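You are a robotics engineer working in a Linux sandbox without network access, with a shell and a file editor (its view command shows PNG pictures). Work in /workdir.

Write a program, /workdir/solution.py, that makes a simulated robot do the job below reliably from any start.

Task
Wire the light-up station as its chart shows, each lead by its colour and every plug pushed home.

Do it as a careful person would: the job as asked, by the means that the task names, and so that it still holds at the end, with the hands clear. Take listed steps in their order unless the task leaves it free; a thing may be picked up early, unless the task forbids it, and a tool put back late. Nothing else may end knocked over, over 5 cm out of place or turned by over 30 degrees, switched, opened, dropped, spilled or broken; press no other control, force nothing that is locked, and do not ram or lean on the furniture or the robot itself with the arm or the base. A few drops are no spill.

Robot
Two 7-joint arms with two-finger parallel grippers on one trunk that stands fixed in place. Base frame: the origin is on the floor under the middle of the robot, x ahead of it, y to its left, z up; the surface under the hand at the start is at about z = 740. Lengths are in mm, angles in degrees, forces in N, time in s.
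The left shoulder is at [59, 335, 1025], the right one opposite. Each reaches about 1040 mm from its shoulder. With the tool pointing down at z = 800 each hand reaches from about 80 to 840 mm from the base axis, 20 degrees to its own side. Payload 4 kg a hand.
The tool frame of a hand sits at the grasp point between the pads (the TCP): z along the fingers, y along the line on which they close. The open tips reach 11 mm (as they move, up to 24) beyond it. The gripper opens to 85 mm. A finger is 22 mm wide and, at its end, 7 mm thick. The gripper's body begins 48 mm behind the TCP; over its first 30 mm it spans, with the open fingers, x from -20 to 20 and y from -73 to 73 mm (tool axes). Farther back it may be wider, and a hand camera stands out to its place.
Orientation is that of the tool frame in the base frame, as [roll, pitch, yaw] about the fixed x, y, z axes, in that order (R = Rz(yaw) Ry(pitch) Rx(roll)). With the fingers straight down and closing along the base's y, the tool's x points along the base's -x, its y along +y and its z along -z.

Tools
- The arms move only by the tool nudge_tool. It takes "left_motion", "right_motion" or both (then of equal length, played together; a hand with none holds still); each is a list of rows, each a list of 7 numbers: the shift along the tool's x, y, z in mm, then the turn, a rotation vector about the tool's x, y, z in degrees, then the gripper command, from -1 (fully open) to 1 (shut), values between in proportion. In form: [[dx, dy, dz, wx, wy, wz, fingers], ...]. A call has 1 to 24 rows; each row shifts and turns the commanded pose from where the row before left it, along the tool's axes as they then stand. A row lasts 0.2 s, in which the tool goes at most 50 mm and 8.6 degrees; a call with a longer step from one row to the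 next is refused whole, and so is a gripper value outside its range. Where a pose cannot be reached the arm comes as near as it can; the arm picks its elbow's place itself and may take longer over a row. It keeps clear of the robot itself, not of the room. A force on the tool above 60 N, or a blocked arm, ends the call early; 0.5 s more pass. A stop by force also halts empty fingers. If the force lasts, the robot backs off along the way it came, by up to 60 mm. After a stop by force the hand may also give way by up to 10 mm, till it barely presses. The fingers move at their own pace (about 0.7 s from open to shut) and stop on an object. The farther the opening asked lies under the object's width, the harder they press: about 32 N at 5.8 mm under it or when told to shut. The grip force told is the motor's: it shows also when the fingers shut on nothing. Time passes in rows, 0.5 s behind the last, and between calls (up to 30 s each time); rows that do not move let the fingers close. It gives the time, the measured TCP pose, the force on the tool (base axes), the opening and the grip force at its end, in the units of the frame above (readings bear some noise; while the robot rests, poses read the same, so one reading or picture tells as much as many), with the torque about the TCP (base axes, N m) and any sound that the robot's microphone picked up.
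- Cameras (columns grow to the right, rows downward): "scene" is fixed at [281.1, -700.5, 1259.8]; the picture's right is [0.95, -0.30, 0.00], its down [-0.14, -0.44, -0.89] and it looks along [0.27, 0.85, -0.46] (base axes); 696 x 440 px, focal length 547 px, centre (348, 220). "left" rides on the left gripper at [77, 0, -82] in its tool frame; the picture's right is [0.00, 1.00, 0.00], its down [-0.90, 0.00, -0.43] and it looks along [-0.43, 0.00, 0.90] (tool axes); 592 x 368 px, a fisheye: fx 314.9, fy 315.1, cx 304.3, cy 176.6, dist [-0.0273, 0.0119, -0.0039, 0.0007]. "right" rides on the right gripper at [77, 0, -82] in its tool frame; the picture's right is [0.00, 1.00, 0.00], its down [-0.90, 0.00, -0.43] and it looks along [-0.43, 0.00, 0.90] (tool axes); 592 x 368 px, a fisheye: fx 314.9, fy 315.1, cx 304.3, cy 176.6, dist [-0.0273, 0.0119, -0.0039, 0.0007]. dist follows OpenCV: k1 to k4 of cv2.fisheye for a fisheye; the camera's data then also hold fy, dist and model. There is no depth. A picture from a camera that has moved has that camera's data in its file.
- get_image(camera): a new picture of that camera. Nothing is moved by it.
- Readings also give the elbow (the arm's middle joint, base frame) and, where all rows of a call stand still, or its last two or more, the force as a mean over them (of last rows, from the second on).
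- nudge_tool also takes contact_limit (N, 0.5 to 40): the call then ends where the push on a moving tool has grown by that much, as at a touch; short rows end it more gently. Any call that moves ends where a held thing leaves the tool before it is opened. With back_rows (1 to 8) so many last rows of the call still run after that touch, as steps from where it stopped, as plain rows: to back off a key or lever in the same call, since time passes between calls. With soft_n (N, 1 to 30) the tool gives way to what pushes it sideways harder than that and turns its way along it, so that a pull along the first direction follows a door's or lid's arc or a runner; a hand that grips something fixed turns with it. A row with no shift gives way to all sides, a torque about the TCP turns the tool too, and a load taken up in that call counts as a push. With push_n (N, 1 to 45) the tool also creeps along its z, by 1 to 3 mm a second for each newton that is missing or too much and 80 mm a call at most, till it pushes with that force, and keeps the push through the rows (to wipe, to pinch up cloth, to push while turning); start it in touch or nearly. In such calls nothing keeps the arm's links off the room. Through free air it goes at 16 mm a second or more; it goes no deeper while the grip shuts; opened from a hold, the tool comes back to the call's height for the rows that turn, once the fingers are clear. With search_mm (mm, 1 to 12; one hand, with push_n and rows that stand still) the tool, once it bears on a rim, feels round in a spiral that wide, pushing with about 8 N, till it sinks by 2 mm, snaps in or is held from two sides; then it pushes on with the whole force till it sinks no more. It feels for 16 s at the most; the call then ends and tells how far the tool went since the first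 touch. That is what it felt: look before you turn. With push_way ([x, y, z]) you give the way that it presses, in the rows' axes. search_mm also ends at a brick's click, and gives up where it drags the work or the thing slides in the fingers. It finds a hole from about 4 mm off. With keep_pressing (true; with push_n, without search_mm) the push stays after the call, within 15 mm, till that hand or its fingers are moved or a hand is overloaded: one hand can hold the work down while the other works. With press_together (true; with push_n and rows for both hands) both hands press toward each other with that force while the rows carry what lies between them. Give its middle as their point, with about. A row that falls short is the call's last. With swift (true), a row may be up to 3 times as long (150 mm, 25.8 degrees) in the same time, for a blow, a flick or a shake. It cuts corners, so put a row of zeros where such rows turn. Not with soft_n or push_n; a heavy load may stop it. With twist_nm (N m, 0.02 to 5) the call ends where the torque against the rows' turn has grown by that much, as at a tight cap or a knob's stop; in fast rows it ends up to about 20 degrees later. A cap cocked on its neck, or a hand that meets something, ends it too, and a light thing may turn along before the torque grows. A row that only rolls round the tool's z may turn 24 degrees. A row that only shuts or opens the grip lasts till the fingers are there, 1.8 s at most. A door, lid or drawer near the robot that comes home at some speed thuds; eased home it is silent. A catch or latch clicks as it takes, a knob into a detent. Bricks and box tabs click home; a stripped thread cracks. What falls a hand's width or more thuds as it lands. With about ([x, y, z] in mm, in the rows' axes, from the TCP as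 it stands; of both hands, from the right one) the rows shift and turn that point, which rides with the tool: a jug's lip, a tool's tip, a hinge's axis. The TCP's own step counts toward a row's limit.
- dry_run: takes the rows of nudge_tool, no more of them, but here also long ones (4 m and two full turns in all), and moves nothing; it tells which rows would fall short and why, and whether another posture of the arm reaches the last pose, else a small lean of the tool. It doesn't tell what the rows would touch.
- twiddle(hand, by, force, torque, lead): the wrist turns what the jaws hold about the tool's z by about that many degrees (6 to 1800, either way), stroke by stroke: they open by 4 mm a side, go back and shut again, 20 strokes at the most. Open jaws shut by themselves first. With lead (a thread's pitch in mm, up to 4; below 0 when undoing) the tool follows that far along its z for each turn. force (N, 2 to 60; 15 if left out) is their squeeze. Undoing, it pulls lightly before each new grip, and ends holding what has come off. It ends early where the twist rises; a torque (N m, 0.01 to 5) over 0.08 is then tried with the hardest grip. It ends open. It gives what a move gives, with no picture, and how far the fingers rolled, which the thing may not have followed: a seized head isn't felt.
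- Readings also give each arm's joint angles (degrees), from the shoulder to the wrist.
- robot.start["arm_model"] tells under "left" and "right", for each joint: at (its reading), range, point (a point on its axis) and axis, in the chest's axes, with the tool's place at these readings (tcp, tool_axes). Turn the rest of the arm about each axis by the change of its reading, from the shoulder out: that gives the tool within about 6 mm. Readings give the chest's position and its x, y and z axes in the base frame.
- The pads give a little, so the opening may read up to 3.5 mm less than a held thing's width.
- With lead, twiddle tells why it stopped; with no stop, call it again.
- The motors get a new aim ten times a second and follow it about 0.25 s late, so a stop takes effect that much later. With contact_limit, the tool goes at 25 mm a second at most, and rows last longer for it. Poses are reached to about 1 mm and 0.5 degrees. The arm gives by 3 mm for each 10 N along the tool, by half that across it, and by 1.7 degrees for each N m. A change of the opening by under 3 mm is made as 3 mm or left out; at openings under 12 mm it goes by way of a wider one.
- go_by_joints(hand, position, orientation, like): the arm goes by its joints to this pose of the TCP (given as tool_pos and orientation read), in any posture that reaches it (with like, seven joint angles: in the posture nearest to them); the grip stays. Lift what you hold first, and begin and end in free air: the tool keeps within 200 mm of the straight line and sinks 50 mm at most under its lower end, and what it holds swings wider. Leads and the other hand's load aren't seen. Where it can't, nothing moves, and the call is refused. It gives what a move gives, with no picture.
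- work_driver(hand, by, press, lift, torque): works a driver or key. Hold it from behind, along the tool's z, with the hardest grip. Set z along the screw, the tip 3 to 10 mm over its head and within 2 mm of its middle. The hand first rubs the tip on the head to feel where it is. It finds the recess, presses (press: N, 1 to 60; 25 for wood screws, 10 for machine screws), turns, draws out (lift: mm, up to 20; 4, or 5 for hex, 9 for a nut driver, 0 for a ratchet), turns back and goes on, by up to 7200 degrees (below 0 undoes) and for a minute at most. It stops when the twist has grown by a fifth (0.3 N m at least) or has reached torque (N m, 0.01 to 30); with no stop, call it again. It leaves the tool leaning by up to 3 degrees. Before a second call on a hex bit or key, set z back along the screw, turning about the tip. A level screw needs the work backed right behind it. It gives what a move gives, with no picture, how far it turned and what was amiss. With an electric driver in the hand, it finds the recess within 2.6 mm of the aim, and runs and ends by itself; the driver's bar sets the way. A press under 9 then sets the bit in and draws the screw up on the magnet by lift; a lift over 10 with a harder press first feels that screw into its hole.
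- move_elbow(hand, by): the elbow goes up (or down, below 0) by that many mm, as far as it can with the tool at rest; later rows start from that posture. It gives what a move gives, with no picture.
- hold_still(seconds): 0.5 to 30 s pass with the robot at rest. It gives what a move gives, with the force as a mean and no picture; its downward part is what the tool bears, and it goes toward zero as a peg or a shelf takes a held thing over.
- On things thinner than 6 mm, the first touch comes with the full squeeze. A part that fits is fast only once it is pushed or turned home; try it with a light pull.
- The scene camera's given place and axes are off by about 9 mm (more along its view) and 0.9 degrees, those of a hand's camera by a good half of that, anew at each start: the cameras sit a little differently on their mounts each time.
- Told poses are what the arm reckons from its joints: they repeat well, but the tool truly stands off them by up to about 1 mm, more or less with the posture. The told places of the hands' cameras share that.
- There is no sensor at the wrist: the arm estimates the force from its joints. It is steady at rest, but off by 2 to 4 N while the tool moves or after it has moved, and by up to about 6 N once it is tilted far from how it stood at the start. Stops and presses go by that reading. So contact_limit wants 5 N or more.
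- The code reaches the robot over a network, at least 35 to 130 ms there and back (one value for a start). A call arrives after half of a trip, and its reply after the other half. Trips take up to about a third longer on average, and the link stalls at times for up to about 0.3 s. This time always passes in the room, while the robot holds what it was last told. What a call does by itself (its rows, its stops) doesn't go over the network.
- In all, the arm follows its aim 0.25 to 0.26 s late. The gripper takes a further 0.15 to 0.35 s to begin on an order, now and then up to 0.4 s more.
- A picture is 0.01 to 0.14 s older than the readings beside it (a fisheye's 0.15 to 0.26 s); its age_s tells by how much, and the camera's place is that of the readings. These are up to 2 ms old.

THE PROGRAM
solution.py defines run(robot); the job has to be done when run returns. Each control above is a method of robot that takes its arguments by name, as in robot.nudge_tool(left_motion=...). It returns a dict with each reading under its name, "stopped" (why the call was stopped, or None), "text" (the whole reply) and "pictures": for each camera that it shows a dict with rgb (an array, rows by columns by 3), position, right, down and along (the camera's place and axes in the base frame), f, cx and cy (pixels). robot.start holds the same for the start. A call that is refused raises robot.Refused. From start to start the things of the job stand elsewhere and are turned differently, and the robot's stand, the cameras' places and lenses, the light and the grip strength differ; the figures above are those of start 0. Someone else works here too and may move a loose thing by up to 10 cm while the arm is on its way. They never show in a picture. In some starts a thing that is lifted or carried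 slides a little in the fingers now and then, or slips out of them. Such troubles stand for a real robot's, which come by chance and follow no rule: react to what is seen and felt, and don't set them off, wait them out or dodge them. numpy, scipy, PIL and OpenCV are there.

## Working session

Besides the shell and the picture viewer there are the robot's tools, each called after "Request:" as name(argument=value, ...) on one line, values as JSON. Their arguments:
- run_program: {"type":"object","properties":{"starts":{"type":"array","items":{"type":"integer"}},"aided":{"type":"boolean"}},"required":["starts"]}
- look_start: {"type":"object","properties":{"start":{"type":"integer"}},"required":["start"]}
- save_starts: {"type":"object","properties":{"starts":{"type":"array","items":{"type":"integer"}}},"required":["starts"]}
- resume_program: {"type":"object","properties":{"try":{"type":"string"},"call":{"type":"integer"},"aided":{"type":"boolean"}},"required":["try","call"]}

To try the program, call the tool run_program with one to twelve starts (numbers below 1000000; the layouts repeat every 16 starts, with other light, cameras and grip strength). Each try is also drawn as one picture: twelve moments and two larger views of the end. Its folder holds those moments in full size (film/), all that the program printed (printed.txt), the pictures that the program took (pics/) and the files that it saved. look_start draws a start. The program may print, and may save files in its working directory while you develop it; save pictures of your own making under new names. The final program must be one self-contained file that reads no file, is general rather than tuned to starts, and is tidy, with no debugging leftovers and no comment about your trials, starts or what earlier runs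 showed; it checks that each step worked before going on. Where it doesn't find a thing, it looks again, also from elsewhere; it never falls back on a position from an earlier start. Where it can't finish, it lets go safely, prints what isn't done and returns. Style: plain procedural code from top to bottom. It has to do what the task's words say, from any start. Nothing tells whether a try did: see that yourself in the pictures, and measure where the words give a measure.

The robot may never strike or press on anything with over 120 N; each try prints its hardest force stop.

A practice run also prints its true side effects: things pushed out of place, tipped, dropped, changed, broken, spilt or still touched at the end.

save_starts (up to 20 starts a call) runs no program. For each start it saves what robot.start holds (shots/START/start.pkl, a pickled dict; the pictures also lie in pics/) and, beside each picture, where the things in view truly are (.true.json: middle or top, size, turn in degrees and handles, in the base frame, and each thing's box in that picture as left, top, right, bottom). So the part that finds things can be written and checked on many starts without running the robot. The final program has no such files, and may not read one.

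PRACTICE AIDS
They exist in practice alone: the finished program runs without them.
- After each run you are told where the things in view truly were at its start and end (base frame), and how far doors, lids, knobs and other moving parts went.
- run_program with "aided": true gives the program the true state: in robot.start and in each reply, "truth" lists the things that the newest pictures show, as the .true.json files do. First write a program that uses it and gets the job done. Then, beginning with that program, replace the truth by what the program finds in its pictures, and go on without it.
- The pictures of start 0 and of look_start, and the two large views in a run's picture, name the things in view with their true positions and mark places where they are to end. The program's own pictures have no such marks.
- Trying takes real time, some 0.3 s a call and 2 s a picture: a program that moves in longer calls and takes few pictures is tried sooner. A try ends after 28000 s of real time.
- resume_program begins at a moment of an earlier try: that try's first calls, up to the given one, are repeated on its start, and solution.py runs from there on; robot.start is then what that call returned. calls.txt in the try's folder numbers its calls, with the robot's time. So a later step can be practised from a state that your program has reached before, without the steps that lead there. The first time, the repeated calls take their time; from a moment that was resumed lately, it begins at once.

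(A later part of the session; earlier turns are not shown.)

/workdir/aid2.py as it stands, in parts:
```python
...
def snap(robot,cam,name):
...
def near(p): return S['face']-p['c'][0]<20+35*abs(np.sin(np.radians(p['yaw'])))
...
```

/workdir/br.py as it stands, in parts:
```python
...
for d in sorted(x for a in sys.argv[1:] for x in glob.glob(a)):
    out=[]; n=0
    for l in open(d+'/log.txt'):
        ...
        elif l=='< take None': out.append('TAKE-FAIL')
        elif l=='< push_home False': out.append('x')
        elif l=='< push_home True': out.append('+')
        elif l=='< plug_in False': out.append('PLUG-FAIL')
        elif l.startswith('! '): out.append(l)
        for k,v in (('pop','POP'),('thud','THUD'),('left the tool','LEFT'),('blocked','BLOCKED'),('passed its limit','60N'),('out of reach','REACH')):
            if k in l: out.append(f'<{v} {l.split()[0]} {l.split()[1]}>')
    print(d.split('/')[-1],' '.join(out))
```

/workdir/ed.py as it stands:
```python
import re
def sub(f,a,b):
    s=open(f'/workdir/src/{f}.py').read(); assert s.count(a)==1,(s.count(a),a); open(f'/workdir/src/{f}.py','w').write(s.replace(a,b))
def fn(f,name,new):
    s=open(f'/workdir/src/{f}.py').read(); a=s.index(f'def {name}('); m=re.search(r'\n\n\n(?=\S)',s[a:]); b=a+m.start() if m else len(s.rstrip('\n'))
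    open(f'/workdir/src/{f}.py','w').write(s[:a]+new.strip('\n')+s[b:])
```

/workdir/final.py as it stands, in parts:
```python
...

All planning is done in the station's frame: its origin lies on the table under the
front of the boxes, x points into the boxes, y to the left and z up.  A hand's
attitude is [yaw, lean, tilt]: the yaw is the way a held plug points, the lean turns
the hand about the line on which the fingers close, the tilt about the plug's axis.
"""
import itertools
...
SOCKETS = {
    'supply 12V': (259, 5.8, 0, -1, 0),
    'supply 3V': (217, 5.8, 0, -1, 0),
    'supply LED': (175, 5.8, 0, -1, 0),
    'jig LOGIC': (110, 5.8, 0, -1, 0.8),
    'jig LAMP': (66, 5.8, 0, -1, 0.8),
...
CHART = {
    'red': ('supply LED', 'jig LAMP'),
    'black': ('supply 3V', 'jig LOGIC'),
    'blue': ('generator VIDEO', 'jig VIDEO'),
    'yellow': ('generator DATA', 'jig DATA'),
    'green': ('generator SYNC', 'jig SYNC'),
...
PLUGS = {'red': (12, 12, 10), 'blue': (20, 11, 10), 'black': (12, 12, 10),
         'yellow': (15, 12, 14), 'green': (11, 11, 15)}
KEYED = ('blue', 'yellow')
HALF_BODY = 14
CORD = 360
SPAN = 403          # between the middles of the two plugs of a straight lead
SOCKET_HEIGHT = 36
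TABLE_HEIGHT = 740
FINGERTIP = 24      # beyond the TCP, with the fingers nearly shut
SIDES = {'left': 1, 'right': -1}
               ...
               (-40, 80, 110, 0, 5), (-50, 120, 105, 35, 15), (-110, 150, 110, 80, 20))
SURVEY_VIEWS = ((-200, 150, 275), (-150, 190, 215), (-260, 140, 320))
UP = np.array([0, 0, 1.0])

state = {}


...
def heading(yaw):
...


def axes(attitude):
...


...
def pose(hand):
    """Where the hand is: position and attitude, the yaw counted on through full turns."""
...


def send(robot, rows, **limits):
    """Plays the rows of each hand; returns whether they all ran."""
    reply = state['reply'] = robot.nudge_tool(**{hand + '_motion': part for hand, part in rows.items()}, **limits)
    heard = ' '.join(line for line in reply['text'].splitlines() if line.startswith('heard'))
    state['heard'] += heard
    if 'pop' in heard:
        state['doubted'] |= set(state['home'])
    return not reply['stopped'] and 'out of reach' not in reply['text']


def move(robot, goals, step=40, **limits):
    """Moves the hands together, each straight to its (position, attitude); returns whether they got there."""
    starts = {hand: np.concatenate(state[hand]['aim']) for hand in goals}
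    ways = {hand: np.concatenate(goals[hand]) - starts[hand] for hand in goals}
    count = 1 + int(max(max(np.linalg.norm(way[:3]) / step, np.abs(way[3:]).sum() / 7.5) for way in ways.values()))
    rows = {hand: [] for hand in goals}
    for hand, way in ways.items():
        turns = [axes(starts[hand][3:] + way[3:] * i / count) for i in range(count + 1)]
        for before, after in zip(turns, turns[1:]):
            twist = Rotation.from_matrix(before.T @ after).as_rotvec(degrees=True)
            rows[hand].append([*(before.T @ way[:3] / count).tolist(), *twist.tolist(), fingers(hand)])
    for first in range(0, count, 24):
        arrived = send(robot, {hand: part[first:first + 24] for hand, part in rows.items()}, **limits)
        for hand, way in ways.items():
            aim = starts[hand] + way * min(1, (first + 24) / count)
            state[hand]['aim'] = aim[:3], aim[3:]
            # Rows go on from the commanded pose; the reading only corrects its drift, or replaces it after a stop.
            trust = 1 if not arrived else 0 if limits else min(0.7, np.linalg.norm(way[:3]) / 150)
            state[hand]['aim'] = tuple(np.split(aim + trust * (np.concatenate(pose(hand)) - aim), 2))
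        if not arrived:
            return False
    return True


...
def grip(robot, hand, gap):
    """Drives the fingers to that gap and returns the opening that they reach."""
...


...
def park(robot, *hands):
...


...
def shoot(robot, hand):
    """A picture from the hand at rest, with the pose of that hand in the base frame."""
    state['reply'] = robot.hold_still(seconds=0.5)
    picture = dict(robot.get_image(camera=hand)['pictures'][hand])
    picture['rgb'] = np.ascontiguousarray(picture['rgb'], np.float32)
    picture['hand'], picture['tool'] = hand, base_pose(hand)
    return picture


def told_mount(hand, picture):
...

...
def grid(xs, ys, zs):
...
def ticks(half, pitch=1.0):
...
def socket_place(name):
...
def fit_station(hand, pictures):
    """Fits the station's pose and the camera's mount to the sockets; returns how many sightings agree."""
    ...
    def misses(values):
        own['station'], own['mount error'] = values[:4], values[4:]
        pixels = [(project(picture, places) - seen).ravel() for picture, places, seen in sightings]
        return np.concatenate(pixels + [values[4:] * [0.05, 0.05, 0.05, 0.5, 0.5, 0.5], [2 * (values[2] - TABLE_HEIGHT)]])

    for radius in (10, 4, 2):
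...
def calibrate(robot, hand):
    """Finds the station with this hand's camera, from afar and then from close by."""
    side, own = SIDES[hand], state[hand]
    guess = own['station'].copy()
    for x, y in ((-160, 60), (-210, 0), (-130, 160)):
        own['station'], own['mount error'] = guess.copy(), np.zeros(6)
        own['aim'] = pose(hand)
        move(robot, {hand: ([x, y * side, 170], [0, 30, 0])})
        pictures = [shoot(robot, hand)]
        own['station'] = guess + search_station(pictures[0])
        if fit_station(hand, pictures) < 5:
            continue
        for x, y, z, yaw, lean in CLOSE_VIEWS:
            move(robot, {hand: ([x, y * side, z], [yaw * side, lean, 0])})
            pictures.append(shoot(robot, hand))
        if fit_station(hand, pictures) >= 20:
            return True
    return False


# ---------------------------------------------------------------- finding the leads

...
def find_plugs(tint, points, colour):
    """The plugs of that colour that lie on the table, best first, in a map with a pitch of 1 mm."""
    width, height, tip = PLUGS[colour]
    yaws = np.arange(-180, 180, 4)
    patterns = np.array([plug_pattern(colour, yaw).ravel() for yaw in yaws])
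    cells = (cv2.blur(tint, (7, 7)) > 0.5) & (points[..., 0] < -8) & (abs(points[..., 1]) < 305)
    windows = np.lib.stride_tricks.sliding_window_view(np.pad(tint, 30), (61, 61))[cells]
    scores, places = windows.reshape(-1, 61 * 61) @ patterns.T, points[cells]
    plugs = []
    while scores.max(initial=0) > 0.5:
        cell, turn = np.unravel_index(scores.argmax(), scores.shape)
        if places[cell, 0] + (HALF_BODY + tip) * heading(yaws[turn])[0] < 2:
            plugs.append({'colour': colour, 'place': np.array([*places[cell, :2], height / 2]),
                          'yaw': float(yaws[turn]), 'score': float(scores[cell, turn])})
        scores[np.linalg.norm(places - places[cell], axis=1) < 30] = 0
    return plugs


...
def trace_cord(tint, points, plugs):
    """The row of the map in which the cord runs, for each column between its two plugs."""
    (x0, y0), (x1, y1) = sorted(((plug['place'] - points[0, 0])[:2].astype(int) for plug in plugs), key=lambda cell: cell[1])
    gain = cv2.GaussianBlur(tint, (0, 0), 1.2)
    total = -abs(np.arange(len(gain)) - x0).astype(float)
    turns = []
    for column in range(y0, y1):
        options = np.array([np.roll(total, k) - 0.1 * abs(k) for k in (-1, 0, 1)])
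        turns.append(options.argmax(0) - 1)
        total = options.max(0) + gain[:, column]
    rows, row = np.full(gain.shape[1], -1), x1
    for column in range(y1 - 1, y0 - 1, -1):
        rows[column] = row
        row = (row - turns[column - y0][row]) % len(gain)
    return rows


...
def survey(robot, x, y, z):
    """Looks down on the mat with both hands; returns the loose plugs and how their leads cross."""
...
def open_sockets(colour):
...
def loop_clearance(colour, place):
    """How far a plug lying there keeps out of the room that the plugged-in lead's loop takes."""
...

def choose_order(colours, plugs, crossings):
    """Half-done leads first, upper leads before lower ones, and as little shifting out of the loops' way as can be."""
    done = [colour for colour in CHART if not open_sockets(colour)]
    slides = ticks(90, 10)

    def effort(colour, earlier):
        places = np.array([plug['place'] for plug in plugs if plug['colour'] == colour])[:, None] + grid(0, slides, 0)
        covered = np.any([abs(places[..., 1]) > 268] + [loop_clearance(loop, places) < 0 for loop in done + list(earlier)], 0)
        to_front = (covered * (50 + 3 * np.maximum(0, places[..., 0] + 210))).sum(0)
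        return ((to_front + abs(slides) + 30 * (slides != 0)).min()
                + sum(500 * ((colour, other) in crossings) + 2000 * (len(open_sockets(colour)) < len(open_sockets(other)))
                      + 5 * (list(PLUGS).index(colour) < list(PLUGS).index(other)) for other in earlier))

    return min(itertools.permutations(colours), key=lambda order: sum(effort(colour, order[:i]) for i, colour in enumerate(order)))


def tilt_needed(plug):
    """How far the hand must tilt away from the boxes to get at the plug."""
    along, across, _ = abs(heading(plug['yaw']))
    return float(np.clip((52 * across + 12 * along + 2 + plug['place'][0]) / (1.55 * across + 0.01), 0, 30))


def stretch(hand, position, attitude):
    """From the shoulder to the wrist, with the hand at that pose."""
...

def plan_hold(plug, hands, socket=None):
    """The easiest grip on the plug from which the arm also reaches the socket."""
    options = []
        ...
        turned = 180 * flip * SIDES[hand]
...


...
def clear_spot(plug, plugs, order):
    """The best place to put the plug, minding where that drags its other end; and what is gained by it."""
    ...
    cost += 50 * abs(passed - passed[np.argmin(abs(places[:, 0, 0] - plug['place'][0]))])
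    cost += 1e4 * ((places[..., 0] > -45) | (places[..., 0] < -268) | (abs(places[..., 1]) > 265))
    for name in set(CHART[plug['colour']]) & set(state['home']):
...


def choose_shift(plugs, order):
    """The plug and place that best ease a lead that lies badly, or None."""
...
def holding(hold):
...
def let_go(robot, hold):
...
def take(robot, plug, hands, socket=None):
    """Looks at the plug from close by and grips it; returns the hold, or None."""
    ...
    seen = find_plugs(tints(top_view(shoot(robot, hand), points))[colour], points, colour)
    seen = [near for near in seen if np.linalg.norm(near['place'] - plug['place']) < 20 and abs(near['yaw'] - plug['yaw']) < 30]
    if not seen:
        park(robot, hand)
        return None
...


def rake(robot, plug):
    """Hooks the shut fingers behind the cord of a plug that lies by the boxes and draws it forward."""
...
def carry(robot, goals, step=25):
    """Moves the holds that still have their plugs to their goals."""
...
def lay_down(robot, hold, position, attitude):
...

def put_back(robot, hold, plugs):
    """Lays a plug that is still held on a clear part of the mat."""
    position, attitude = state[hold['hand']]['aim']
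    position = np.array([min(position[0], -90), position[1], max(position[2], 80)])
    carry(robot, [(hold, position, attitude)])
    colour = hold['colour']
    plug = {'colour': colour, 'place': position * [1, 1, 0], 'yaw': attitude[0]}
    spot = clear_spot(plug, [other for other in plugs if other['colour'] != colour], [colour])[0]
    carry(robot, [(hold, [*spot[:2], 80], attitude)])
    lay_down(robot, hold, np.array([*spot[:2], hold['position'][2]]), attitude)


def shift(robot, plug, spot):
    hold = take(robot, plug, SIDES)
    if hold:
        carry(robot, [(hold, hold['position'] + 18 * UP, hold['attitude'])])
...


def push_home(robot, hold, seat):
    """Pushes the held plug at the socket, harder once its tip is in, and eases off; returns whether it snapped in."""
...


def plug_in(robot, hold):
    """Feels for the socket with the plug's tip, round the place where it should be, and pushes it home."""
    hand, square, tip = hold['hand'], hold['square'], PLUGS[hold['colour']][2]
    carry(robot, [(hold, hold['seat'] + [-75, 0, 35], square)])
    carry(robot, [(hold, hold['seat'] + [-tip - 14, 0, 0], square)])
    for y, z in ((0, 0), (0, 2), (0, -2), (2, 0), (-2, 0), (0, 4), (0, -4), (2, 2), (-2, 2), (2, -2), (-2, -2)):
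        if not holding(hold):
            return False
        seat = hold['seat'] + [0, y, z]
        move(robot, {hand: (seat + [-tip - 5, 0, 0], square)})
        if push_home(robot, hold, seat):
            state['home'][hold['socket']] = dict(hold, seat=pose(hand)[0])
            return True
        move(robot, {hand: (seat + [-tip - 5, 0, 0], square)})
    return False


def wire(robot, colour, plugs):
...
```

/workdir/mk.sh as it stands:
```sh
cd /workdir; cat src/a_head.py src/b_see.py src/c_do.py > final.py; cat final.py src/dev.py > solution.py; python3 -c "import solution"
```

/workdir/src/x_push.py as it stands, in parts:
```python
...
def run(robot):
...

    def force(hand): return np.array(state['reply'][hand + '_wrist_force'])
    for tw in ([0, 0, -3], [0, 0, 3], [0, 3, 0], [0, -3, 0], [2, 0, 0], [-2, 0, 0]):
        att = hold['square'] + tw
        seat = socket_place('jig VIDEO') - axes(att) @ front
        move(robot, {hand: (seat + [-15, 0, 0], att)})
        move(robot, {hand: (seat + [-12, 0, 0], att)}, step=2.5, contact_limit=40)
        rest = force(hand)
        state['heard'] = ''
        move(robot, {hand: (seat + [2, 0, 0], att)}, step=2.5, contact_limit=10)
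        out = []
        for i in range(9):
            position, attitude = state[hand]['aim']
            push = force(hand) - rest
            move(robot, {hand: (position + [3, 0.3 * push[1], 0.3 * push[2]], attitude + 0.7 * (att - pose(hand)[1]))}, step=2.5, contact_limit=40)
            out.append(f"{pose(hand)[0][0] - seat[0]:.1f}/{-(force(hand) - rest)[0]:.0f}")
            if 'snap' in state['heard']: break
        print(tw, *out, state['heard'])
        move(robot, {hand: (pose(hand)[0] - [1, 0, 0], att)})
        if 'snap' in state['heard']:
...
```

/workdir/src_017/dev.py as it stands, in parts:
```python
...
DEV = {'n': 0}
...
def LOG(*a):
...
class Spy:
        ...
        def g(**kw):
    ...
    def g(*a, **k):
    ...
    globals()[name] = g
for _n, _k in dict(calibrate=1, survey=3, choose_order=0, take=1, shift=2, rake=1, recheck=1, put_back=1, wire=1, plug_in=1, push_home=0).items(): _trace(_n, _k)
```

```bash
cd /workdir && python3 - <<'E'
from ed import *
# ---------------- head
sub('a_head','''All planning is done in the station's frame: its origin lies on the table under the
front of the boxes, x points into the boxes, y to the left and z up.  A hand's
attitude is [yaw, lean, tilt]: the yaw is the way a held plug points, the lean turns
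the hand about the line on which the fingers close, the tilt about the plug's axis.
''','''Each hand first measures the row of sockets with its camera.  Then, lead by lead, the
robot looks over the mat, clears what is in the way, takes a plug in each hand and
pushes both in till they snap.

All planning is done in the station's frame: its origin lies on the table under the
front of the boxes, x points into the boxes, y to the left and z up.  A hand's
attitude is [yaw, lean, tilt]: the yaw is the way a held plug points, the lean turns
the hand about the line on which the fingers close, the tilt about the plug's axis.
''')
sub('a_head','''HALF_BODY = 14
CORD = 360
SPAN = 403          # between the middles of the two plugs of a straight lead
''','''HALF_BODY = 14      # half the length of a plug's body
CORD = 360          # length of a lead's cord
SPAN = 403          # between the middles of the two plugs of a straight lead
''')
sub('a_head','''SURVEY_VIEWS = ((-200, 150, 275), (-150, 190, 215), (-260, 140, 320))
''','''# Places of the left hand for looking over the mat.
SURVEY_VIEWS = ((-200, 150, 275), (-150, 190, 215), (-260, 140, 320))
# Offsets (y, z) at which a socket is felt for, and changes of attitude that free a wedged plug.
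PROBES = ((0, 0), (0, 2), (0, -2), (2, 0), (-2, 0), (0, 4), (0, -4), (2, 2), (-2, 2), (2, -2), (-2, -2))
ROCKING = ((0, 0, 0), (0, 0, 3), (0, 0, -3), (0, 3, 0), (0, -3, 0), (2, 0, 0), (-2, 0, 0))
''')
sub('a_head','''state = {}
''','''# The last reply, what was heard, which sockets are done, and each hand's aim and calibration.
state = {}
''')
sub('a_head','''def send(robot, rows, **limits):
    """Plays the rows of each hand; returns whether they all ran."""
    reply = state['reply'] = robot.nudge_tool(**{hand + '_motion': part for hand, part in rows.items()}, **limits)
    heard = ' '.join(line for line in reply['text'].splitlines() if line.startswith('heard'))
    state['heard'] += heard
    if 'pop' in heard:
        state['doubted'] |= set(state['home'])
    return''','''def force(hand):
    return np.array(state['reply'][hand + '_wrist_force'], float)


def note(reply):
    """Keeps a reply and its sounds; a pop means that some plug has been pulled out."""
    state['reply'] = reply
    heard = ' '.join(line for line in reply['text'].splitlines() if line.startswith('heard'))
    state['heard'] += heard
    if 'pop' in heard:
        state['doubted'] |= set(state['home'])


def send(robot, rows, **limits):
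    """Plays the rows of each hand; returns whether they all ran."""
    reply = robot.nudge_tool(**{hand + '_motion': part for hand, part in rows.items()}, **limits)
    note(reply)
    return''')
sub('a_head','''            # Rows go on from the commanded pose; the reading only corrects its drift, or replaces it after a stop.
            trust = 1 if not arrived else 0 if limits else min(0.7, np.linalg.norm(way[:3]) / 150)
            state[hand]['aim'] = tuple(np.split(aim + trust * (np.concatenate(pose(hand)) - aim), 2))
        if not arrived:
            return False
''','''            # Rows go on from the commanded pose: the reading replaces it after a stop, and trims it in free air.
            if not arrived:
                state[hand]['aim'] = pose(hand)
            elif not limits:
                aim += min(0.7, np.linalg.norm(way[:3]) / 150) * (np.concatenate(pose(hand)) - aim)
                state[hand]['aim'] = aim[:3], aim[3:]
        if not arrived:
            return False
''')
sub('a_head',"    state['reply'] = robot.hold_still(seconds=0.5)\n","    note(robot.hold_still(seconds=0.5))\n")
sub('a_head','''        return np.concatenate(pixels + [values[4:] * [0.05, 0.05, 0.05, 0.5, 0.5, 0.5], [2 * (values[2] - TABLE_HEIGHT)]])
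''','''        priors = [values[4:] * [0.05, 0.05, 0.05, 0.5, 0.5, 0.5], [2 * (values[2] - TABLE_HEIGHT)]]
        return np.concatenate(pixels + priors)
''')
sub('b_see','''    (x0, y0), (x1, y1) = sorted(((plug['place'] - points[0, 0])[:2].astype(int) for plug in plugs), key=lambda cell: cell[1])
''','''    cells = [(plug['place'] - points[0, 0])[:2].astype(int) for plug in plugs]
    (x0, y0), (x1, y1) = sorted(cells, key=lambda cell: cell[1])
''')
sub('b_see',"plugs.append({'colour': colour, 'place': np.array([*places[cell, :2], height / 2]),","plugs.append({'colour': colour, 'place': np.array([*places[cell, :2], height / 2]),")
sub('b_see',"    width, height, tip = PLUGS[colour]\n","    _, height, tip = PLUGS[colour]\n")
# ---------------- doing
fn('c_do','choose_order','''
def choose_order(colours, plugs, crossings):
    """Half-done leads first, upper leads before lower ones, and as little shifting out of the loops' way as can be."""
    done = [colour for colour in CHART if not open_sockets(colour)]
    slides = ticks(90, 10)

    def effort(colour, earlier):
        places = np.array([plug['place'] for plug in plugs if plug['colour'] == colour])[:, None] + grid(0, slides, 0)
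        covered = abs(places[..., 1]) > 268
        for loop in done + list(earlier):
            covered |= loop_clearance(loop, places) < 0
        to_front = (covered * (50 + 3 * np.maximum(0, places[..., 0] + 210))).sum(0)
        cost = (to_front + abs(slides) + 30 * (slides != 0)).min()
        for other in earlier:
            cost += 2000 * (len(open_sockets(colour)) < len(open_sockets(other))) + 500 * ((colour, other) in crossings)
            cost += 5 * (list(PLUGS).index(colour) < list(PLUGS).index(other))
        return cost

    return min(itertools.permutations(colours),
               key=lambda order: sum(effort(colour, order[:i]) for i, colour in enumerate(order)))
''')
fn('c_do','plan_hold','''
def seated(hold, offset=(0, 0, 0), rocking=(0, 0, 0)):
    """The hand's pose with its plug home, shifted by the offset and rocked about the socket's mouth."""
    attitude = hold['square'] + rocking
    return socket_place(hold['socket']) + offset - axes(attitude) @ hold['shoulder'], attitude


def plan_hold(plug, hands, socket=None):
    """The easiest grip on the plug from which the arm also reaches the socket.

    A hold has the hand's pose for gripping, its attitude square to the socket, and the
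    place of the plug's shoulder in the hand's axes.  A keyed plug stays as level as it lay.
    """
    options = []
    for hand, flip, lean in itertools.product(hands, (0, 1), (0, 10, 20, 30)):
        turned = 180 * flip * SIDES[hand]
        tilt = -tilt_needed(plug) * np.sign(heading(plug['yaw'] + turned)[1])
        attitude = np.array([plug['yaw'] + turned, -lean if flip else lean, tilt])
        if not -20 <= attitude[0] * SIDES[hand] <= 275 or (lean > 20 and not flip):
            continue
        tip = plug['place'] - 3 * heading(plug['yaw'])
        tip[2] = 4.5 + 11 * np.sin(np.radians(lean))
        position = tip - FINGERTIP * axes(attitude)[:, 2]
        shoulder = axes(attitude).T @ (plug['place'] + HALF_BODY * heading(plug['yaw']) - position) * [1, 0, 1]
        square = np.array([turned, attitude[1], np.clip(tilt, -6, 6) if plug['colour'] in KEYED else 0])
        hold = {'hand': hand, 'colour': plug['colour'], 'socket': socket,
                'position': position, 'attitude': attitude, 'square': square, 'shoulder': shoulder}
        length = stretch(hand, position, attitude)
        if socket:
            length = max(length, stretch(hand, *seated(hold)) + 8)
        options.append((lean + 15 * flip + 5 * max(0, length - 715) + 0.01 * length, hold))
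    return min(options, key=lambda option: option[0])[1] if options else None
''')
sub('c_do',"(places[..., 0] > -45)","(places[..., 0] > -50)")
sub('c_do','''    seen = [near for near in seen if np.linalg.norm(near['place'] - plug['place']) < 20 and abs(near['yaw'] - plug['yaw']) < 30]
''','''    seen = [near for near in seen
            if np.linalg.norm(near['place'] - plug['place']) < 20 and abs(near['yaw'] - plug['yaw']) < 30]
''')
fn('c_do','put_back','''
def put_back(robot, hold, plugs):
    """Lays the plug on a clear part of the mat if it is still held, and frees the hand."""
    position, attitude = state[hold['hand']]['aim']
    position = np.array([min(position[0], -90), position[1], max(position[2], 80)])
    carry(robot, [(hold, position, attitude)])
    colour = hold['colour']
    plug = {'colour': colour, 'place': position * [1, 1, 0], 'yaw': attitude[0]}
    spot = clear_spot(plug, [other for other in plugs if other['colour'] != colour], [colour])[0]
    carry(robot, [(hold, [*spot[:2], 80], attitude)])
    lay_down(robot, hold, np.array([*spot[:2], hold['position'][2]]), attitude)
''')
sub('c_do','''def shift(robot, plug, spot):
''','''def shift(robot, plug, spot):
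    """Lifts a plug a little and lays it down at the spot."""
''')
fn('c_do','push_home','''
def ease_off(robot, hold):
    """Takes the push off the plug; returns whether it has snapped in."""
    move(robot, {hold['hand']: (pose(hold['hand'])[0] - [1, 0, 0], hold['square'])})
    return 'snap' in state['heard']


def probe(robot, hold, y, z):
    """Touches the box with the plug's tip at that offset from the socket; returns how far the tip went in."""
    hand, tip = hold['hand'], PLUGS[hold['colour']][2]
    back = seated(hold, [-tip - 5, y, z])[0]
    position = state[hand]['aim'][0]
    if position[0] > back[0]:
        move(robot, {hand: ([back[0], *position[1:]], hold['square'])})
    move(robot, {hand: (back, hold['square'])})
    state['heard'] = ''
    move(robot, {hand: seated(hold, [10, y, z])}, step=2.5, contact_limit=18)
    return pose(hand)[0][0] - seated(hold, [-tip, 0, 0])[0][0]


def press(robot, hold, y, z):
    """Presses the plug harder and harder, rocking it and giving way to side loads; returns whether it snapped in."""
    hand, offset = hold['hand'], np.array([0, y, z], float)
    for offset[0], rocking in itertools.product((14, 24), ROCKING):
        if 'snap' in state['heard'] or not holding(hold):
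            break
        move(robot, {hand: seated(hold, offset, rocking)}, step=2.5, contact_limit=35)
        offset[1:] += 0.2 * force(hand)[1:]
    return ease_off(robot, hold)
''')
fn('c_do','plug_in','''
def plug_in(robot, hold):
    """Feels for the socket round the place where it should be and pushes the plug home; returns whether it snapped."""
    tip = PLUGS[hold['colour']][2]
    carry(robot, [(hold, *seated(hold, [-75, 0, 35]))])
    carry(robot, [(hold, *seated(hold, [-tip - 14, 0, 0]))])
    depths = {}
    for offset in PROBES:
        if not holding(hold):
            return False
        depths[offset] = probe(robot, hold, *offset)
        if (depths[offset] > 3 or 'snap' in state['heard']) and press(robot, hold, *offset):
            return True
    deepest = max(depths, key=depths.get)
    probe(robot, hold, *deepest)
    return press(robot, hold, *deepest)
''')
fn('c_do','wire','''
def take_ends(robot, colour, plugs):
    """Grips both ends of a lead that lies stretched out, else one; returns the holds, that for the jig last."""
    sockets = sorted(open_sockets(colour), key=lambda name: -SOCKETS[name][0])
    ends = sorted((plug for plug in plugs if plug['colour'] == colour), key=lambda plug: -plug['place'][1])
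    if len(ends) == 2 and ends[0]['place'][1] - ends[1]['place'][1] > 280:
        jobs = list(zip(ends, (['left'], ['right']), sockets))
    else:
        jobs = [(ends[0], SIDES, sockets[0 if ends[0]['place'][1] > 0 else -1])]
    holds = []
    for job in jobs:
        hold = take(robot, *job)
        if not hold:
            for other in holds:
                let_go(robot, other)
            return []
        holds.append(hold)
    return sorted(holds, key=lambda hold: hold['socket'].startswith('jig'))


def wire(robot, colour, plugs):
    """Takes the lead's loose ends, draws it out from under the loops and plugs it in."""
    holds = take_ends(robot, colour, plugs)
    if not holds:
        return
    carry(robot, [(hold, hold['position'] + [-5, 0, 45], hold['attitude']) for hold in holds])
    if len(holds) == 2 and state['home'] and max(hold['position'][0] for hold in holds) > -215:
        carry(robot, [(hold, [-250, *hold['position'][1:]] + 55 * UP, hold['attitude']) for hold in holds])
    if not all(map(holding, holds)):
        for hold in sorted(holds, key=holding):
            put_back(robot, hold, plugs)
        return
    y, side = SOCKETS[holds[0]['socket']][0], SIDES[holds[0]['hand']]
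    goals = [(holds[0], [-130, y, 120], holds[0]['square'] + [20 * side, 0, 0])]
    goals += [(hold, [-190, y - 270 * side, 120], hold['square'] - [60 * side, 0, 0]) for hold in holds[1:]]
    carry(robot, goals)
    for hold in holds:
        if plug_in(robot, hold):
            hold['shoulder'] = axes(hold['square']).T @ (socket_place(hold['socket']) - pose(hold['hand'])[0])
            state['home'][hold['socket']] = hold
            let_go(robot, hold)
        else:
            put_back(robot, hold, plugs)
''')
fn('c_do','recheck','''
def recheck(robot, socket):
    """Grips a plug that may have been pulled loose and presses it home; reopens the socket if no plug is there."""
    hold = state['home'].pop(socket)
    hand = hold['hand']
    state[hand]['gap'] = PLUGS[hold['colour']][0] + 9
    move(robot, {hand: seated(hold, [-3, 0, 80])})
    move(robot, {hand: seated(hold, [-3, 0, 0])}, step=5, contact_limit=9)
    grip(robot, hand, 0)
    if holding(hold):
        state['heard'] = ''
        press(robot, hold, 0, 0)
        state['home'][socket] = hold
    let_go(robot, hold)
''')
fn('c_do','run','''
# ---------------------------------------------------------------- the job

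def wire_all(robot):
    """Looks, and then rechecks, clears or wires one thing, till nothing is left to do or to try."""
    tries, shifts, rechecks = dict.fromkeys(CHART, 0), 0, 0
    while True:
        for viewpoint in SURVEY_VIEWS:
            plugs, crossings = survey(robot, *viewpoint)
            if len(plugs) + len(state['home']) == 2 * len(CHART):
                break
        if state['doubted'] and rechecks < 3:
            rechecks += 1
            for socket in sorted(state['doubted'] & set(state['home'])):
                recheck(robot, socket)
            state['doubted'] = set()
            continue
        plugs = [plug for plug in plugs if tries[plug['colour']] < 5]
        if not plugs:
            return
        order = choose_order([colour for colour in CHART if any(plug['colour'] == colour for plug in plugs)],
                             plugs, crossings)
        cramped = [plug for plug in plugs
                   if tilt_needed(plug) > (6 if plug['colour'] in KEYED or tries[plug['colour']] else 16)]
        easing = choose_shift(plugs, order)
        if cramped and shifts < 15:
            shifts += 1
            rake(robot, cramped[0])
        elif easing and shifts < 15:
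            shifts += 1
            shift(robot, *easing)
        else:
            tries[order[0]] += 1
            state['bad spots'] = []
            wire(robot, order[0], plugs)


def run(robot):
    state.update({'reply': robot.start, 'heard': '', 'home': {}, 'doubted': set(), 'bad spots': []})
    for hand in SIDES:
        state[hand] = {'station': np.array([660, 0, TABLE_HEIGHT, 0.0]), 'aim': (None, np.zeros(3)), 'gap': 85,
                       'mount': told_mount(hand, robot.start['pictures'][hand]), 'mount error': np.zeros(6)}
        state[hand]['aim'] = pose(hand)
    try:
        park(robot, *SIDES)
        if all(calibrate(robot, hand) for hand in SIDES):
            wire_all(robot)
        else:
            print('The sockets were not found.')
    except robot.Refused as refusal:
        print('The robot refused a move:', refusal)
        for hand in SIDES:
            state[hand]['aim'] = pose(hand)
            grip(robot, hand, min(85, state['reply'][hand + '_opening'] + 9))
        park(robot, *SIDES)
    missing = [f'{colour} to {name}' for colour in CHART for name in open_sockets(colour)]
    print('Not plugged in: ' + ', '.join(missing) if missing else 'All five leads are plugged in.')
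''')
sub('a_head','''        if fit_station(hand, pictures) >= 20:
            return True
    return False
''','''        if fit_station(hand, pictures) >= 20:
            park(robot, hand)
            return True
    park(robot, hand)
    return False
''')
sub('dev',"plug_in=1, push_home=0)","plug_in=1, probe=0, press=0)")
s=open('br.py').read()
s=s.replace("""        elif l=='< push_home False': out.append('x')
        elif l=='< push_home True': out.append('+')
""","""        elif l=='< push_home False': out.append('x')
        elif l=='< push_home True': out.append('+')
        elif l.startswith('< probe'):
            k=0
            if float(l.split()[2])<=3: out.append('x%.1f'%float(l.split()[2]))
        elif ' press ' in l and 'F[' in l: np_+=1
        elif l.startswith('< press'): out.append(('+' if 'True' in l else 'X')+(str(np_) if np_>1 else '')); np_=0
""").replace("out=[]; n=0","out=[]; n=0; np_=0")
open('br.py','w').write(s)
E
sh mk.sh; awk 'length>120{print FILENAME":"FNR": "length}' final.py; python3 -m pyflakes final.py 2>&1 | head
```

```text
python3.13: No module named pyflakes
```

```bash
cd /workdir && python3 - <<'E'
from ed import *
sub('c_do','''    hand, offset = hold['hand'], np.array([0, y, z], float)
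    for offset[0], rocking in itertools.product((14, 24), ROCKING):
        if 'snap' in state['heard'] or not holding(hold):
            break
        move(robot, {hand: seated(hold, offset, rocking)}, step=2.5, contact_limit=35)
        offset[1:] += 0.2 * force(hand)[1:]
''','''    hand = hold['hand']
    for beyond, rocking in itertools.product((14, 24), ROCKING):
        if 'snap' in state['heard'] or not holding(hold):
            break
        move(robot, {hand: seated(hold, [beyond, y, z], rocking)}, step=2.5, contact_limit=35)
        y, z = (y, z) + 0.2 * force(hand)[1:]
''')
sub('c_do','''    position, attitude = state[hold['hand']]['aim']
    position = np.array([min(position[0], -90), position[1], max(position[2], 80)])
    carry(robot, [(hold, position, attitude)])
''','''    (x, y, z), attitude = state[hold['hand']]['aim']
    carry(robot, [(hold, [min(x, -45), y, z], attitude)])
    position = np.array([min(x, -90), y, max(z, 80)])
    carry(robot, [(hold, position, attitude)])
''')
open('src/x_drop.py','w').write('''

_carry = carry
def carry(robot, goals, step=25):
    if 'rng' not in DEV:
        DEV['rng'] = np.random.default_rng(int(np.asarray(robot._r.start['pictures']['scene']['rgb']).sum())); DEV['c'] = 0
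        DEV['at'] = set(DEV['rng'].choice(34, 3, replace=False).tolist())
    DEV['c'] += 1
    live = [g for g in goals if holding(g[0])]
    if DEV['c'] - 1 in DEV['at'] and live:
        part = DEV['rng'].uniform(0.2, 1)
        mid = [(h, state[h['hand']]['aim'][0] + part * (np.array(p) - state[h['hand']]['aim'][0]), state[h['hand']]['aim'][1] + part * (np.array(a) - state[h['hand']]['aim'][1])) for h, p, a in live]
        _carry(robot, mid, step)
        h = live[DEV['rng'].integers(len(live))][0]
        LOG('! DROP', h['hand'][0], h['colour'], h['socket'], np.round(pose(h['hand'])[0]).astype(int))
        grip(robot, h['hand'], 34); robot.hold_still(seconds=0.5); grip(robot, h['hand'], 0)
    _carry(robot, goals, step)
''')
E
sh mk.sh
```

```text
(no output)
```

Request:
run_program(starts=[78,14,76])

```text
start 78: the program ran to its end; ended at 448 s after 298 calls; force stops 0; side effects: none; picture: runs/022_start78/film.png
truly, at the start (base frame, mm): red lead middle [626.0, 6.0, 742.0]; red plug middle [612.0, 206.0, 746.0], turned 6.0 degrees; red plug middle [636.0, -195.0, 746.0], turned -177.0 degrees; blue lead middle [604.0, -92.0, 742.0]; blue plug middle [609.0, 109.0, 745.0], turned -2.0 degrees; blue plug middle [596.0, -293.0, 745.0], turned 178.0 degrees; black lead middle [556.0, 9.0, 742.0]; black plug middle [545.0, 210.0, 746.0], turned 3.0 degrees; black plug middle [564.0, -192.0, 746.0], turned -177.0 degrees; yellow lead middle [473.0, -33.0, 742.0]; yellow plug middle [478.0, 170.0, 746.0], turned -2.0 degrees; yellow plug middle [466.0, -236.0, 746.0], turned 178.0 degrees; green lead middle [428.0, -1.0, 742.0]; green plug middle [446.0, 202.0, 745.0], turned -5.0 degrees; green plug middle [408.0, -203.0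, 745.0], turned 175.0 degrees; brass guide plate middle [500.0, -495.0, 744.0], turned -86.0 degrees
truly, at the end (base frame, mm): red lead middle [541.0, 70.0, 758.0]; red plug middle [646.0, 125.0, 776.0], turned -90.0 degrees; red plug middle [646.0, 16.0, 776.0], turned -90.0 degrees; blue lead middle [540.0, -148.0, 759.0]; blue plug middle [646.0, -116.0, 776.0], turned -91.0 degrees; blue plug middle [645.0, -181.0, 777.0], turned -87.0 degrees; black lead middle [540.0, 112.0, 759.0]; black plug middle [646.0, 167.0, 776.0], turned -90.0 degrees; black plug middle [646.0, 60.0, 776.0], turned -90.0 degrees; yellow lead middle [543.0, -149.0, 760.0]; yellow plug middle [648.0, -72.0, 776.0], turned -90.0 degrees; yellow plug middle [648.0, -222.0, 776.0], turned -90.0 degrees; green lead middle [567.0, -168.0, 768.0]; green plug middle [648.0, -28.0, 776.0], turned -90.0 degrees; green plug middle [649.0, -306.0, 776.0], turned -90.0 degrees; brass guide plate middle [500.0, -495.0, 744.0], turned -86.0 degrees
All five leads are plugged in.

start 14: the program ran to its end; ended at 419 s after 295 calls; force stops 0; side effects: none; picture: runs/022_start14/film.png
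truly, at the start (base frame, mm): red lead middle [626.0, 6.0, 742.0]; red plug middle [612.0, 206.0, 746.0], turned 6.0 degrees; red plug middle [636.0, -195.0, 746.0], turned -177.0 degrees; blue lead middle [604.0, -92.0, 742.0]; blue plug middle [609.0, 109.0, 745.0], turned -2.0 degrees; blue plug middle [596.0, -293.0, 745.0], turned 178.0 degrees; black lead middle [556.0, 9.0, 742.0]; black plug middle [545.0, 210.0, 746.0], turned 3.0 degrees; black plug middle [564.0, -192.0, 746.0], turned -177.0 degrees; yellow lead middle [473.0, -33.0, 742.0]; yellow plug middle [478.0, 170.0, 746.0], turned -2.0 degrees; yellow plug middle [466.0, -236.0, 746.0], turned 178.0 degrees; green lead middle [428.0, -1.0, 742.0]; green plug middle [446.0, 202.0, 745.0], turned -5.0 degrees; green plug middle [408.0, -203.0, 745.0], turned 175.0 degrees; brass guide plate middle [500.0, -495.0, 744.0], turned -86.0 degrees
truly, at the end (base frame, mm): red lead middle [541.0, 70.0, 758.0]; red plug middle [646.0, 125.0, 776.0], turned -90.0 degrees; red plug middle [646.0, 16.0, 776.0], turned -90.0 degrees; blue lead middle [540.0, -147.0, 759.0]; blue plug middle [646.0, -116.0, 776.0], turned -91.0 degrees; blue plug middle [646.0, -180.0, 776.0], turned -89.0 degrees; black lead middle [540.0, 112.0, 759.0]; black plug middle [646.0, 167.0, 776.0], turned -90.0 degrees; black plug middle [646.0, 60.0, 776.0], turned -90.0 degrees; yellow lead middle [543.0, -148.0, 761.0]; yellow plug middle [648.0, -72.0, 776.0], turned -90.0 degrees; yellow plug middle [648.0, -222.0, 776.0], turned -90.0 degrees; green lead middle [567.0, -167.0, 768.0]; green plug middle [648.0, -28.0, 776.0], turned -90.0 degrees; green plug middle [649.0, -306.0, 776.0], turned -90.0 degrees;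 brass guide plate middle [500.0, -495.0, 744.0], turned -86.0 degrees
All five leads are plugged in.

start 76: the program ran to its end; ended at 442 s after 293 calls; force stops 0; side effects: none; picture: runs/022_start76/film.png
truly, at the start (base frame, mm): red lead middle [635.0, -16.0, 742.0]; red plug middle [637.0, 185.0, 746.0], turned -1.0 degrees; red plug middle [632.0, -217.0, 746.0], turned 179.0 degrees; blue lead middle [537.0, 44.0, 742.0]; blue plug middle [525.0, 245.0, 745.0], turned 3.0 degrees; blue plug middle [547.0, -157.0, 745.0], turned -177.0 degrees; black lead middle [620.0, 52.0, 742.0]; black plug middle [628.0, 253.0, 746.0], turned -3.0 degrees; black plug middle [610.0, -149.0, 746.0], turned 178.0 degrees; yellow lead middle [456.0, 23.0, 742.0]; yellow plug middle [454.0, 226.0, 746.0], turned 0.0 degrees; yellow plug middle [456.0, -180.0, 746.0], turned -180.0 degrees; green lead middle [489.0, -46.0, 742.0]; green plug middle [486.0, 158.0, 745.0], turned 1.0 degrees; green plug middle [491.0, -249.0, 745.0], turned -179.0 degrees; brass guide plate middle [500.0, -445.0, 744.0], turned -86.0 degrees
truly, at the end (base frame, mm): red lead middle [541.0, 120.0, 758.0]; red plug middle [646.0, 175.0, 776.0], turned -90.0 degrees; red plug middle [646.0, 66.0, 776.0], turned -90.0 degrees; blue lead middle [540.0, -98.0, 758.0]; blue plug middle [646.0, -66.0, 776.0], turned -90.0 degrees; blue plug middle [646.0, -130.0, 776.0], turned -90.0 degrees; black lead middle [540.0, 162.0, 758.0]; black plug middle [646.0, 217.0, 775.0], turned -90.0 degrees; black plug middle [646.0, 110.0, 776.0], turned -90.0 degrees; yellow lead middle [542.0, -97.0, 760.0]; yellow plug middle [648.0, -22.0, 776.0], turned -90.0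 degrees; yellow plug middle [646.0, -172.0, 776.0], turned -90.0 degrees; green lead middle [567.0, -117.0, 767.0]; green plug middle [648.0, 22.0, 776.0], turned -90.0 degrees; green plug middle [648.0, -256.0, 776.0], turned -90.0 degrees; brass guide plate middle [500.0, -445.0, 744.0], turned -86.0 degrees
All five leads are plugged in.
```

```bash
cd /workdir && python3 br.py 'runs/022*'
```

```text
022_start14 [659.8 -49.3 740. 0.1] [659.4 -49.5 740. 0.] s0:10 rake(red [ -23 -145] -84 0) s1:10 shift(black [ -94 -143] -84 0) [ -95 -170 6] s2:10 shift(red [ -50 -146] -88 0) [ -50 -190 6] s3:10 BLUE + + s4:8 RED + + s5:6 BLACK + + s6:4 YELLOW + + s7:2 GREEN + + s8:0
022_start76 [659.5 0.7 740.1 0.1] [659.8 -0.2 740.1 0.] s0:10 rake(red [ -27 -217] -88 0) s1:10 rake(red [-22 182] 84 0) s2:10 shift(green [-174 155] 92 0) [-170 235 5] s3:10 RED + + s4:8 BLACK + + s5:6 BLUE + + s6:4 YELLOW + + s7:2 GREEN + + s8:0
022_start78 [659.9 -50.2 740. 0.1] [659.4 -49.9 740. 0.1] s0:10 rake(red [ -23 -145] -84 0) s1:10 shift(black [ -94 -141] -84 0) [ -95 -170 6] s2:10 shift(red [ -48 -144] -92 0) [ -50 -185 6] s3:10 BLUE + + s4:8 RED + + s5:6 BLACK + + s6:4 YELLOW + + s7:2 GREEN + + s8:0
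```

```bash
cd /workdir && awk '/> plug_in <r yellow/,/< wire/' runs/022_start76/log.txt | cut -c1-200 | sed 's/stopped in row.*as muc\?h\?/STOP/'; awk '/> plug_in <r blue/,/park/' runs/022_start78/log.txt | cut -c1-200| sed 's/stopped in row.*as muc\?h\?/STOP/'; cat runs/022_start76/calls.txt | tail -2
```

```text
> plug_in <r yellow generator DATA [-88.   0.   0.]>
  350 carry r [ -91.7 -172.5   93.5] [ 0.1  0.1 -0.3] F[ 0.1 -2.1  0.9] o15.0 
  351 carry r [ -45.3 -171.5   58.7] [0.1 0.2 0.1] F[0.7 0.1 1.4] o15.0 
> probe
  352 probe r [ -36.  -171.5   58.8] [0.1 0.2 0.1] F[ 0.2 -0.8  0.2] o15.0 
  355 probe r [ -17.3 -171.6   59.1] [ 0.3 -0.1 -0.2] F[ 4.3  0.6 -0.2] o14.7 STOP heard: snap
< probe 13.689849990831927
> press
  355 ease_off r [ -17.6 -171.6   58.9] [-0.1  0.4  0.1] F[ 3.9  0.2 -0.1] o14.7 
< press True
< plug_in True
  357 let_go r [ -17.6 -171.6   58.9] [-0.2  0.4  0.1] F[ 0.6 -1.   0.7] o24.1 
  358 rise r [ -20.5 -172.8  130.1] [-0.2  0.3  0.1] F[ 0.1 -0.4  1.1] o23.4 
  360 park r [-241.8 -329.6  239.6] [-44.9  -0.1   0.2] F[ 0.7 -0.7  0.9] o23.4 
> plug_in <l yellow jig DATA [88.  0. -0.]>
  363 carry l [-92.7 -21.7  93.9] [-0.  -0.1  0. ] F[-0.8  2.  -0.1] o15.0 
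  364 carry l [-43.8 -22.3  59.1] [0.1 0.2 0. ] F[-1.   1.5 -0.4] o15.0 
> probe
  365 probe l [-36.3 -22.   58.2] [-0.   0.1 -0.1] F[-1.1  1.  -0.5] o15.0 
  369 probe l [-16.  -22.8  58.7] [-0.2 -0.3  0.2] F[-1.9  1.3  0.4] o14.7 STOP heard: snap
< probe 15.04972853982524
> press
  369 ease_off l [-16.3 -22.6  58.4] [ 0.2  0.4 -0.4] F[-1.4  0.4  0.1] o14.7 
< press True
< plug_in True
  371 let_go l [-16.4 -22.7  58.4] [ 0.2  0.4 -0.4] F[-1.1  0.6  0.8] o24.1 
  372 rise l [-17.7 -22.5 130.2] [ 0.2  0.4 -0.5] F[-0.5  2.2 -0.7] o23.4 
  375 park l [-240.   329.2  239.8] [45.2  0.1 -0.1] F[0.2 1.  0.6] o23.4 
< wire None
> plug_in <r blue generator VIDEO [-84.   0.   0.]>
  170 carry r [ -92.1 -129.8   94. ] [-0.1 -0.1  0.1] F[-0.1 -1.1 -0.3] o20.1 
  172 carry r [ -41.3 -129.8   58.6] [0.  0.2 0. ] F[-0.6  0.8  0.1] o20.1 
> probe
  172 probe r [ -32.8 -129.7   58.7] [0.  0.1 0. ] F[-0.8  0.1  0.4] o20.1 
  175 probe r [ -16.9 -129.8   58.9] [ 0.1 -0.5 -0.1] F[ 5.5  0.1 -1. ] o20.1 STOP heard: snap
< probe 10.14005993451676
> press
  176 ease_off r [ -17.4 -129.8   58.5] [0.1 0.8 0.1] F[ 6.9  2.1 -3.2] o20.1 
< press True
< plug_in True
  178 let_go r [ -17.4 -129.8   58.5] [0.1 0.8 0.1] F[-1.3 -0.1  1.2] o28.7 
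  179 rise r [ -21.8 -130.9  130.3] [0.1 0.6 0.1] F[-0.6  0.3 -0.3] o28.7 
  181 park r [-242.5 -330.4  239.2] [-45.    0.1   0.2] F[ 0.  -0.3  0.4] o28.7 
292 439.6 s get_image
293 441.6 s nudge_tool
```

```bash
cd /workdir && python3 - <<'E'
from ed import *
s=open('src/c_do.py').read()
a=s.index('def ease_off('); b=s.index('def probe(')
open('src/c_do.py','w').write(s[:a]+s[b:])
fn('c_do','press','''
def press(robot, hold, y, z):
    """Presses the plug harder and harder, rocking it and giving way to side loads; returns whether it snapped in."""
    hand = hold['hand']
    for beyond, rocking in itertools.product((14, 24), ROCKING):
        move(robot, {hand: seated(hold, [beyond, y, z], rocking)}, step=2.5, contact_limit=35)
        if 'snap' in state['heard'] or not holding(hold):
            break
        y, z = (y, z) + 0.2 * force(hand)[1:]
    # A little push is left, so that the hand does not draw the plug back before it lets go.
    move(robot, {hand: (pose(hand)[0] + [2, 0, 0], hold['square'])})
    return 'snap' in state['heard']
''')
s=open('br.py').read().replace("(str(np_) if np_>1 else '')","(str(np_-1) if np_>2 else '')"); open('br.py','w').write(s)
E
sh mk.sh; cat src/x_drop.py >> solution.py
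```

```text
(no output)
```

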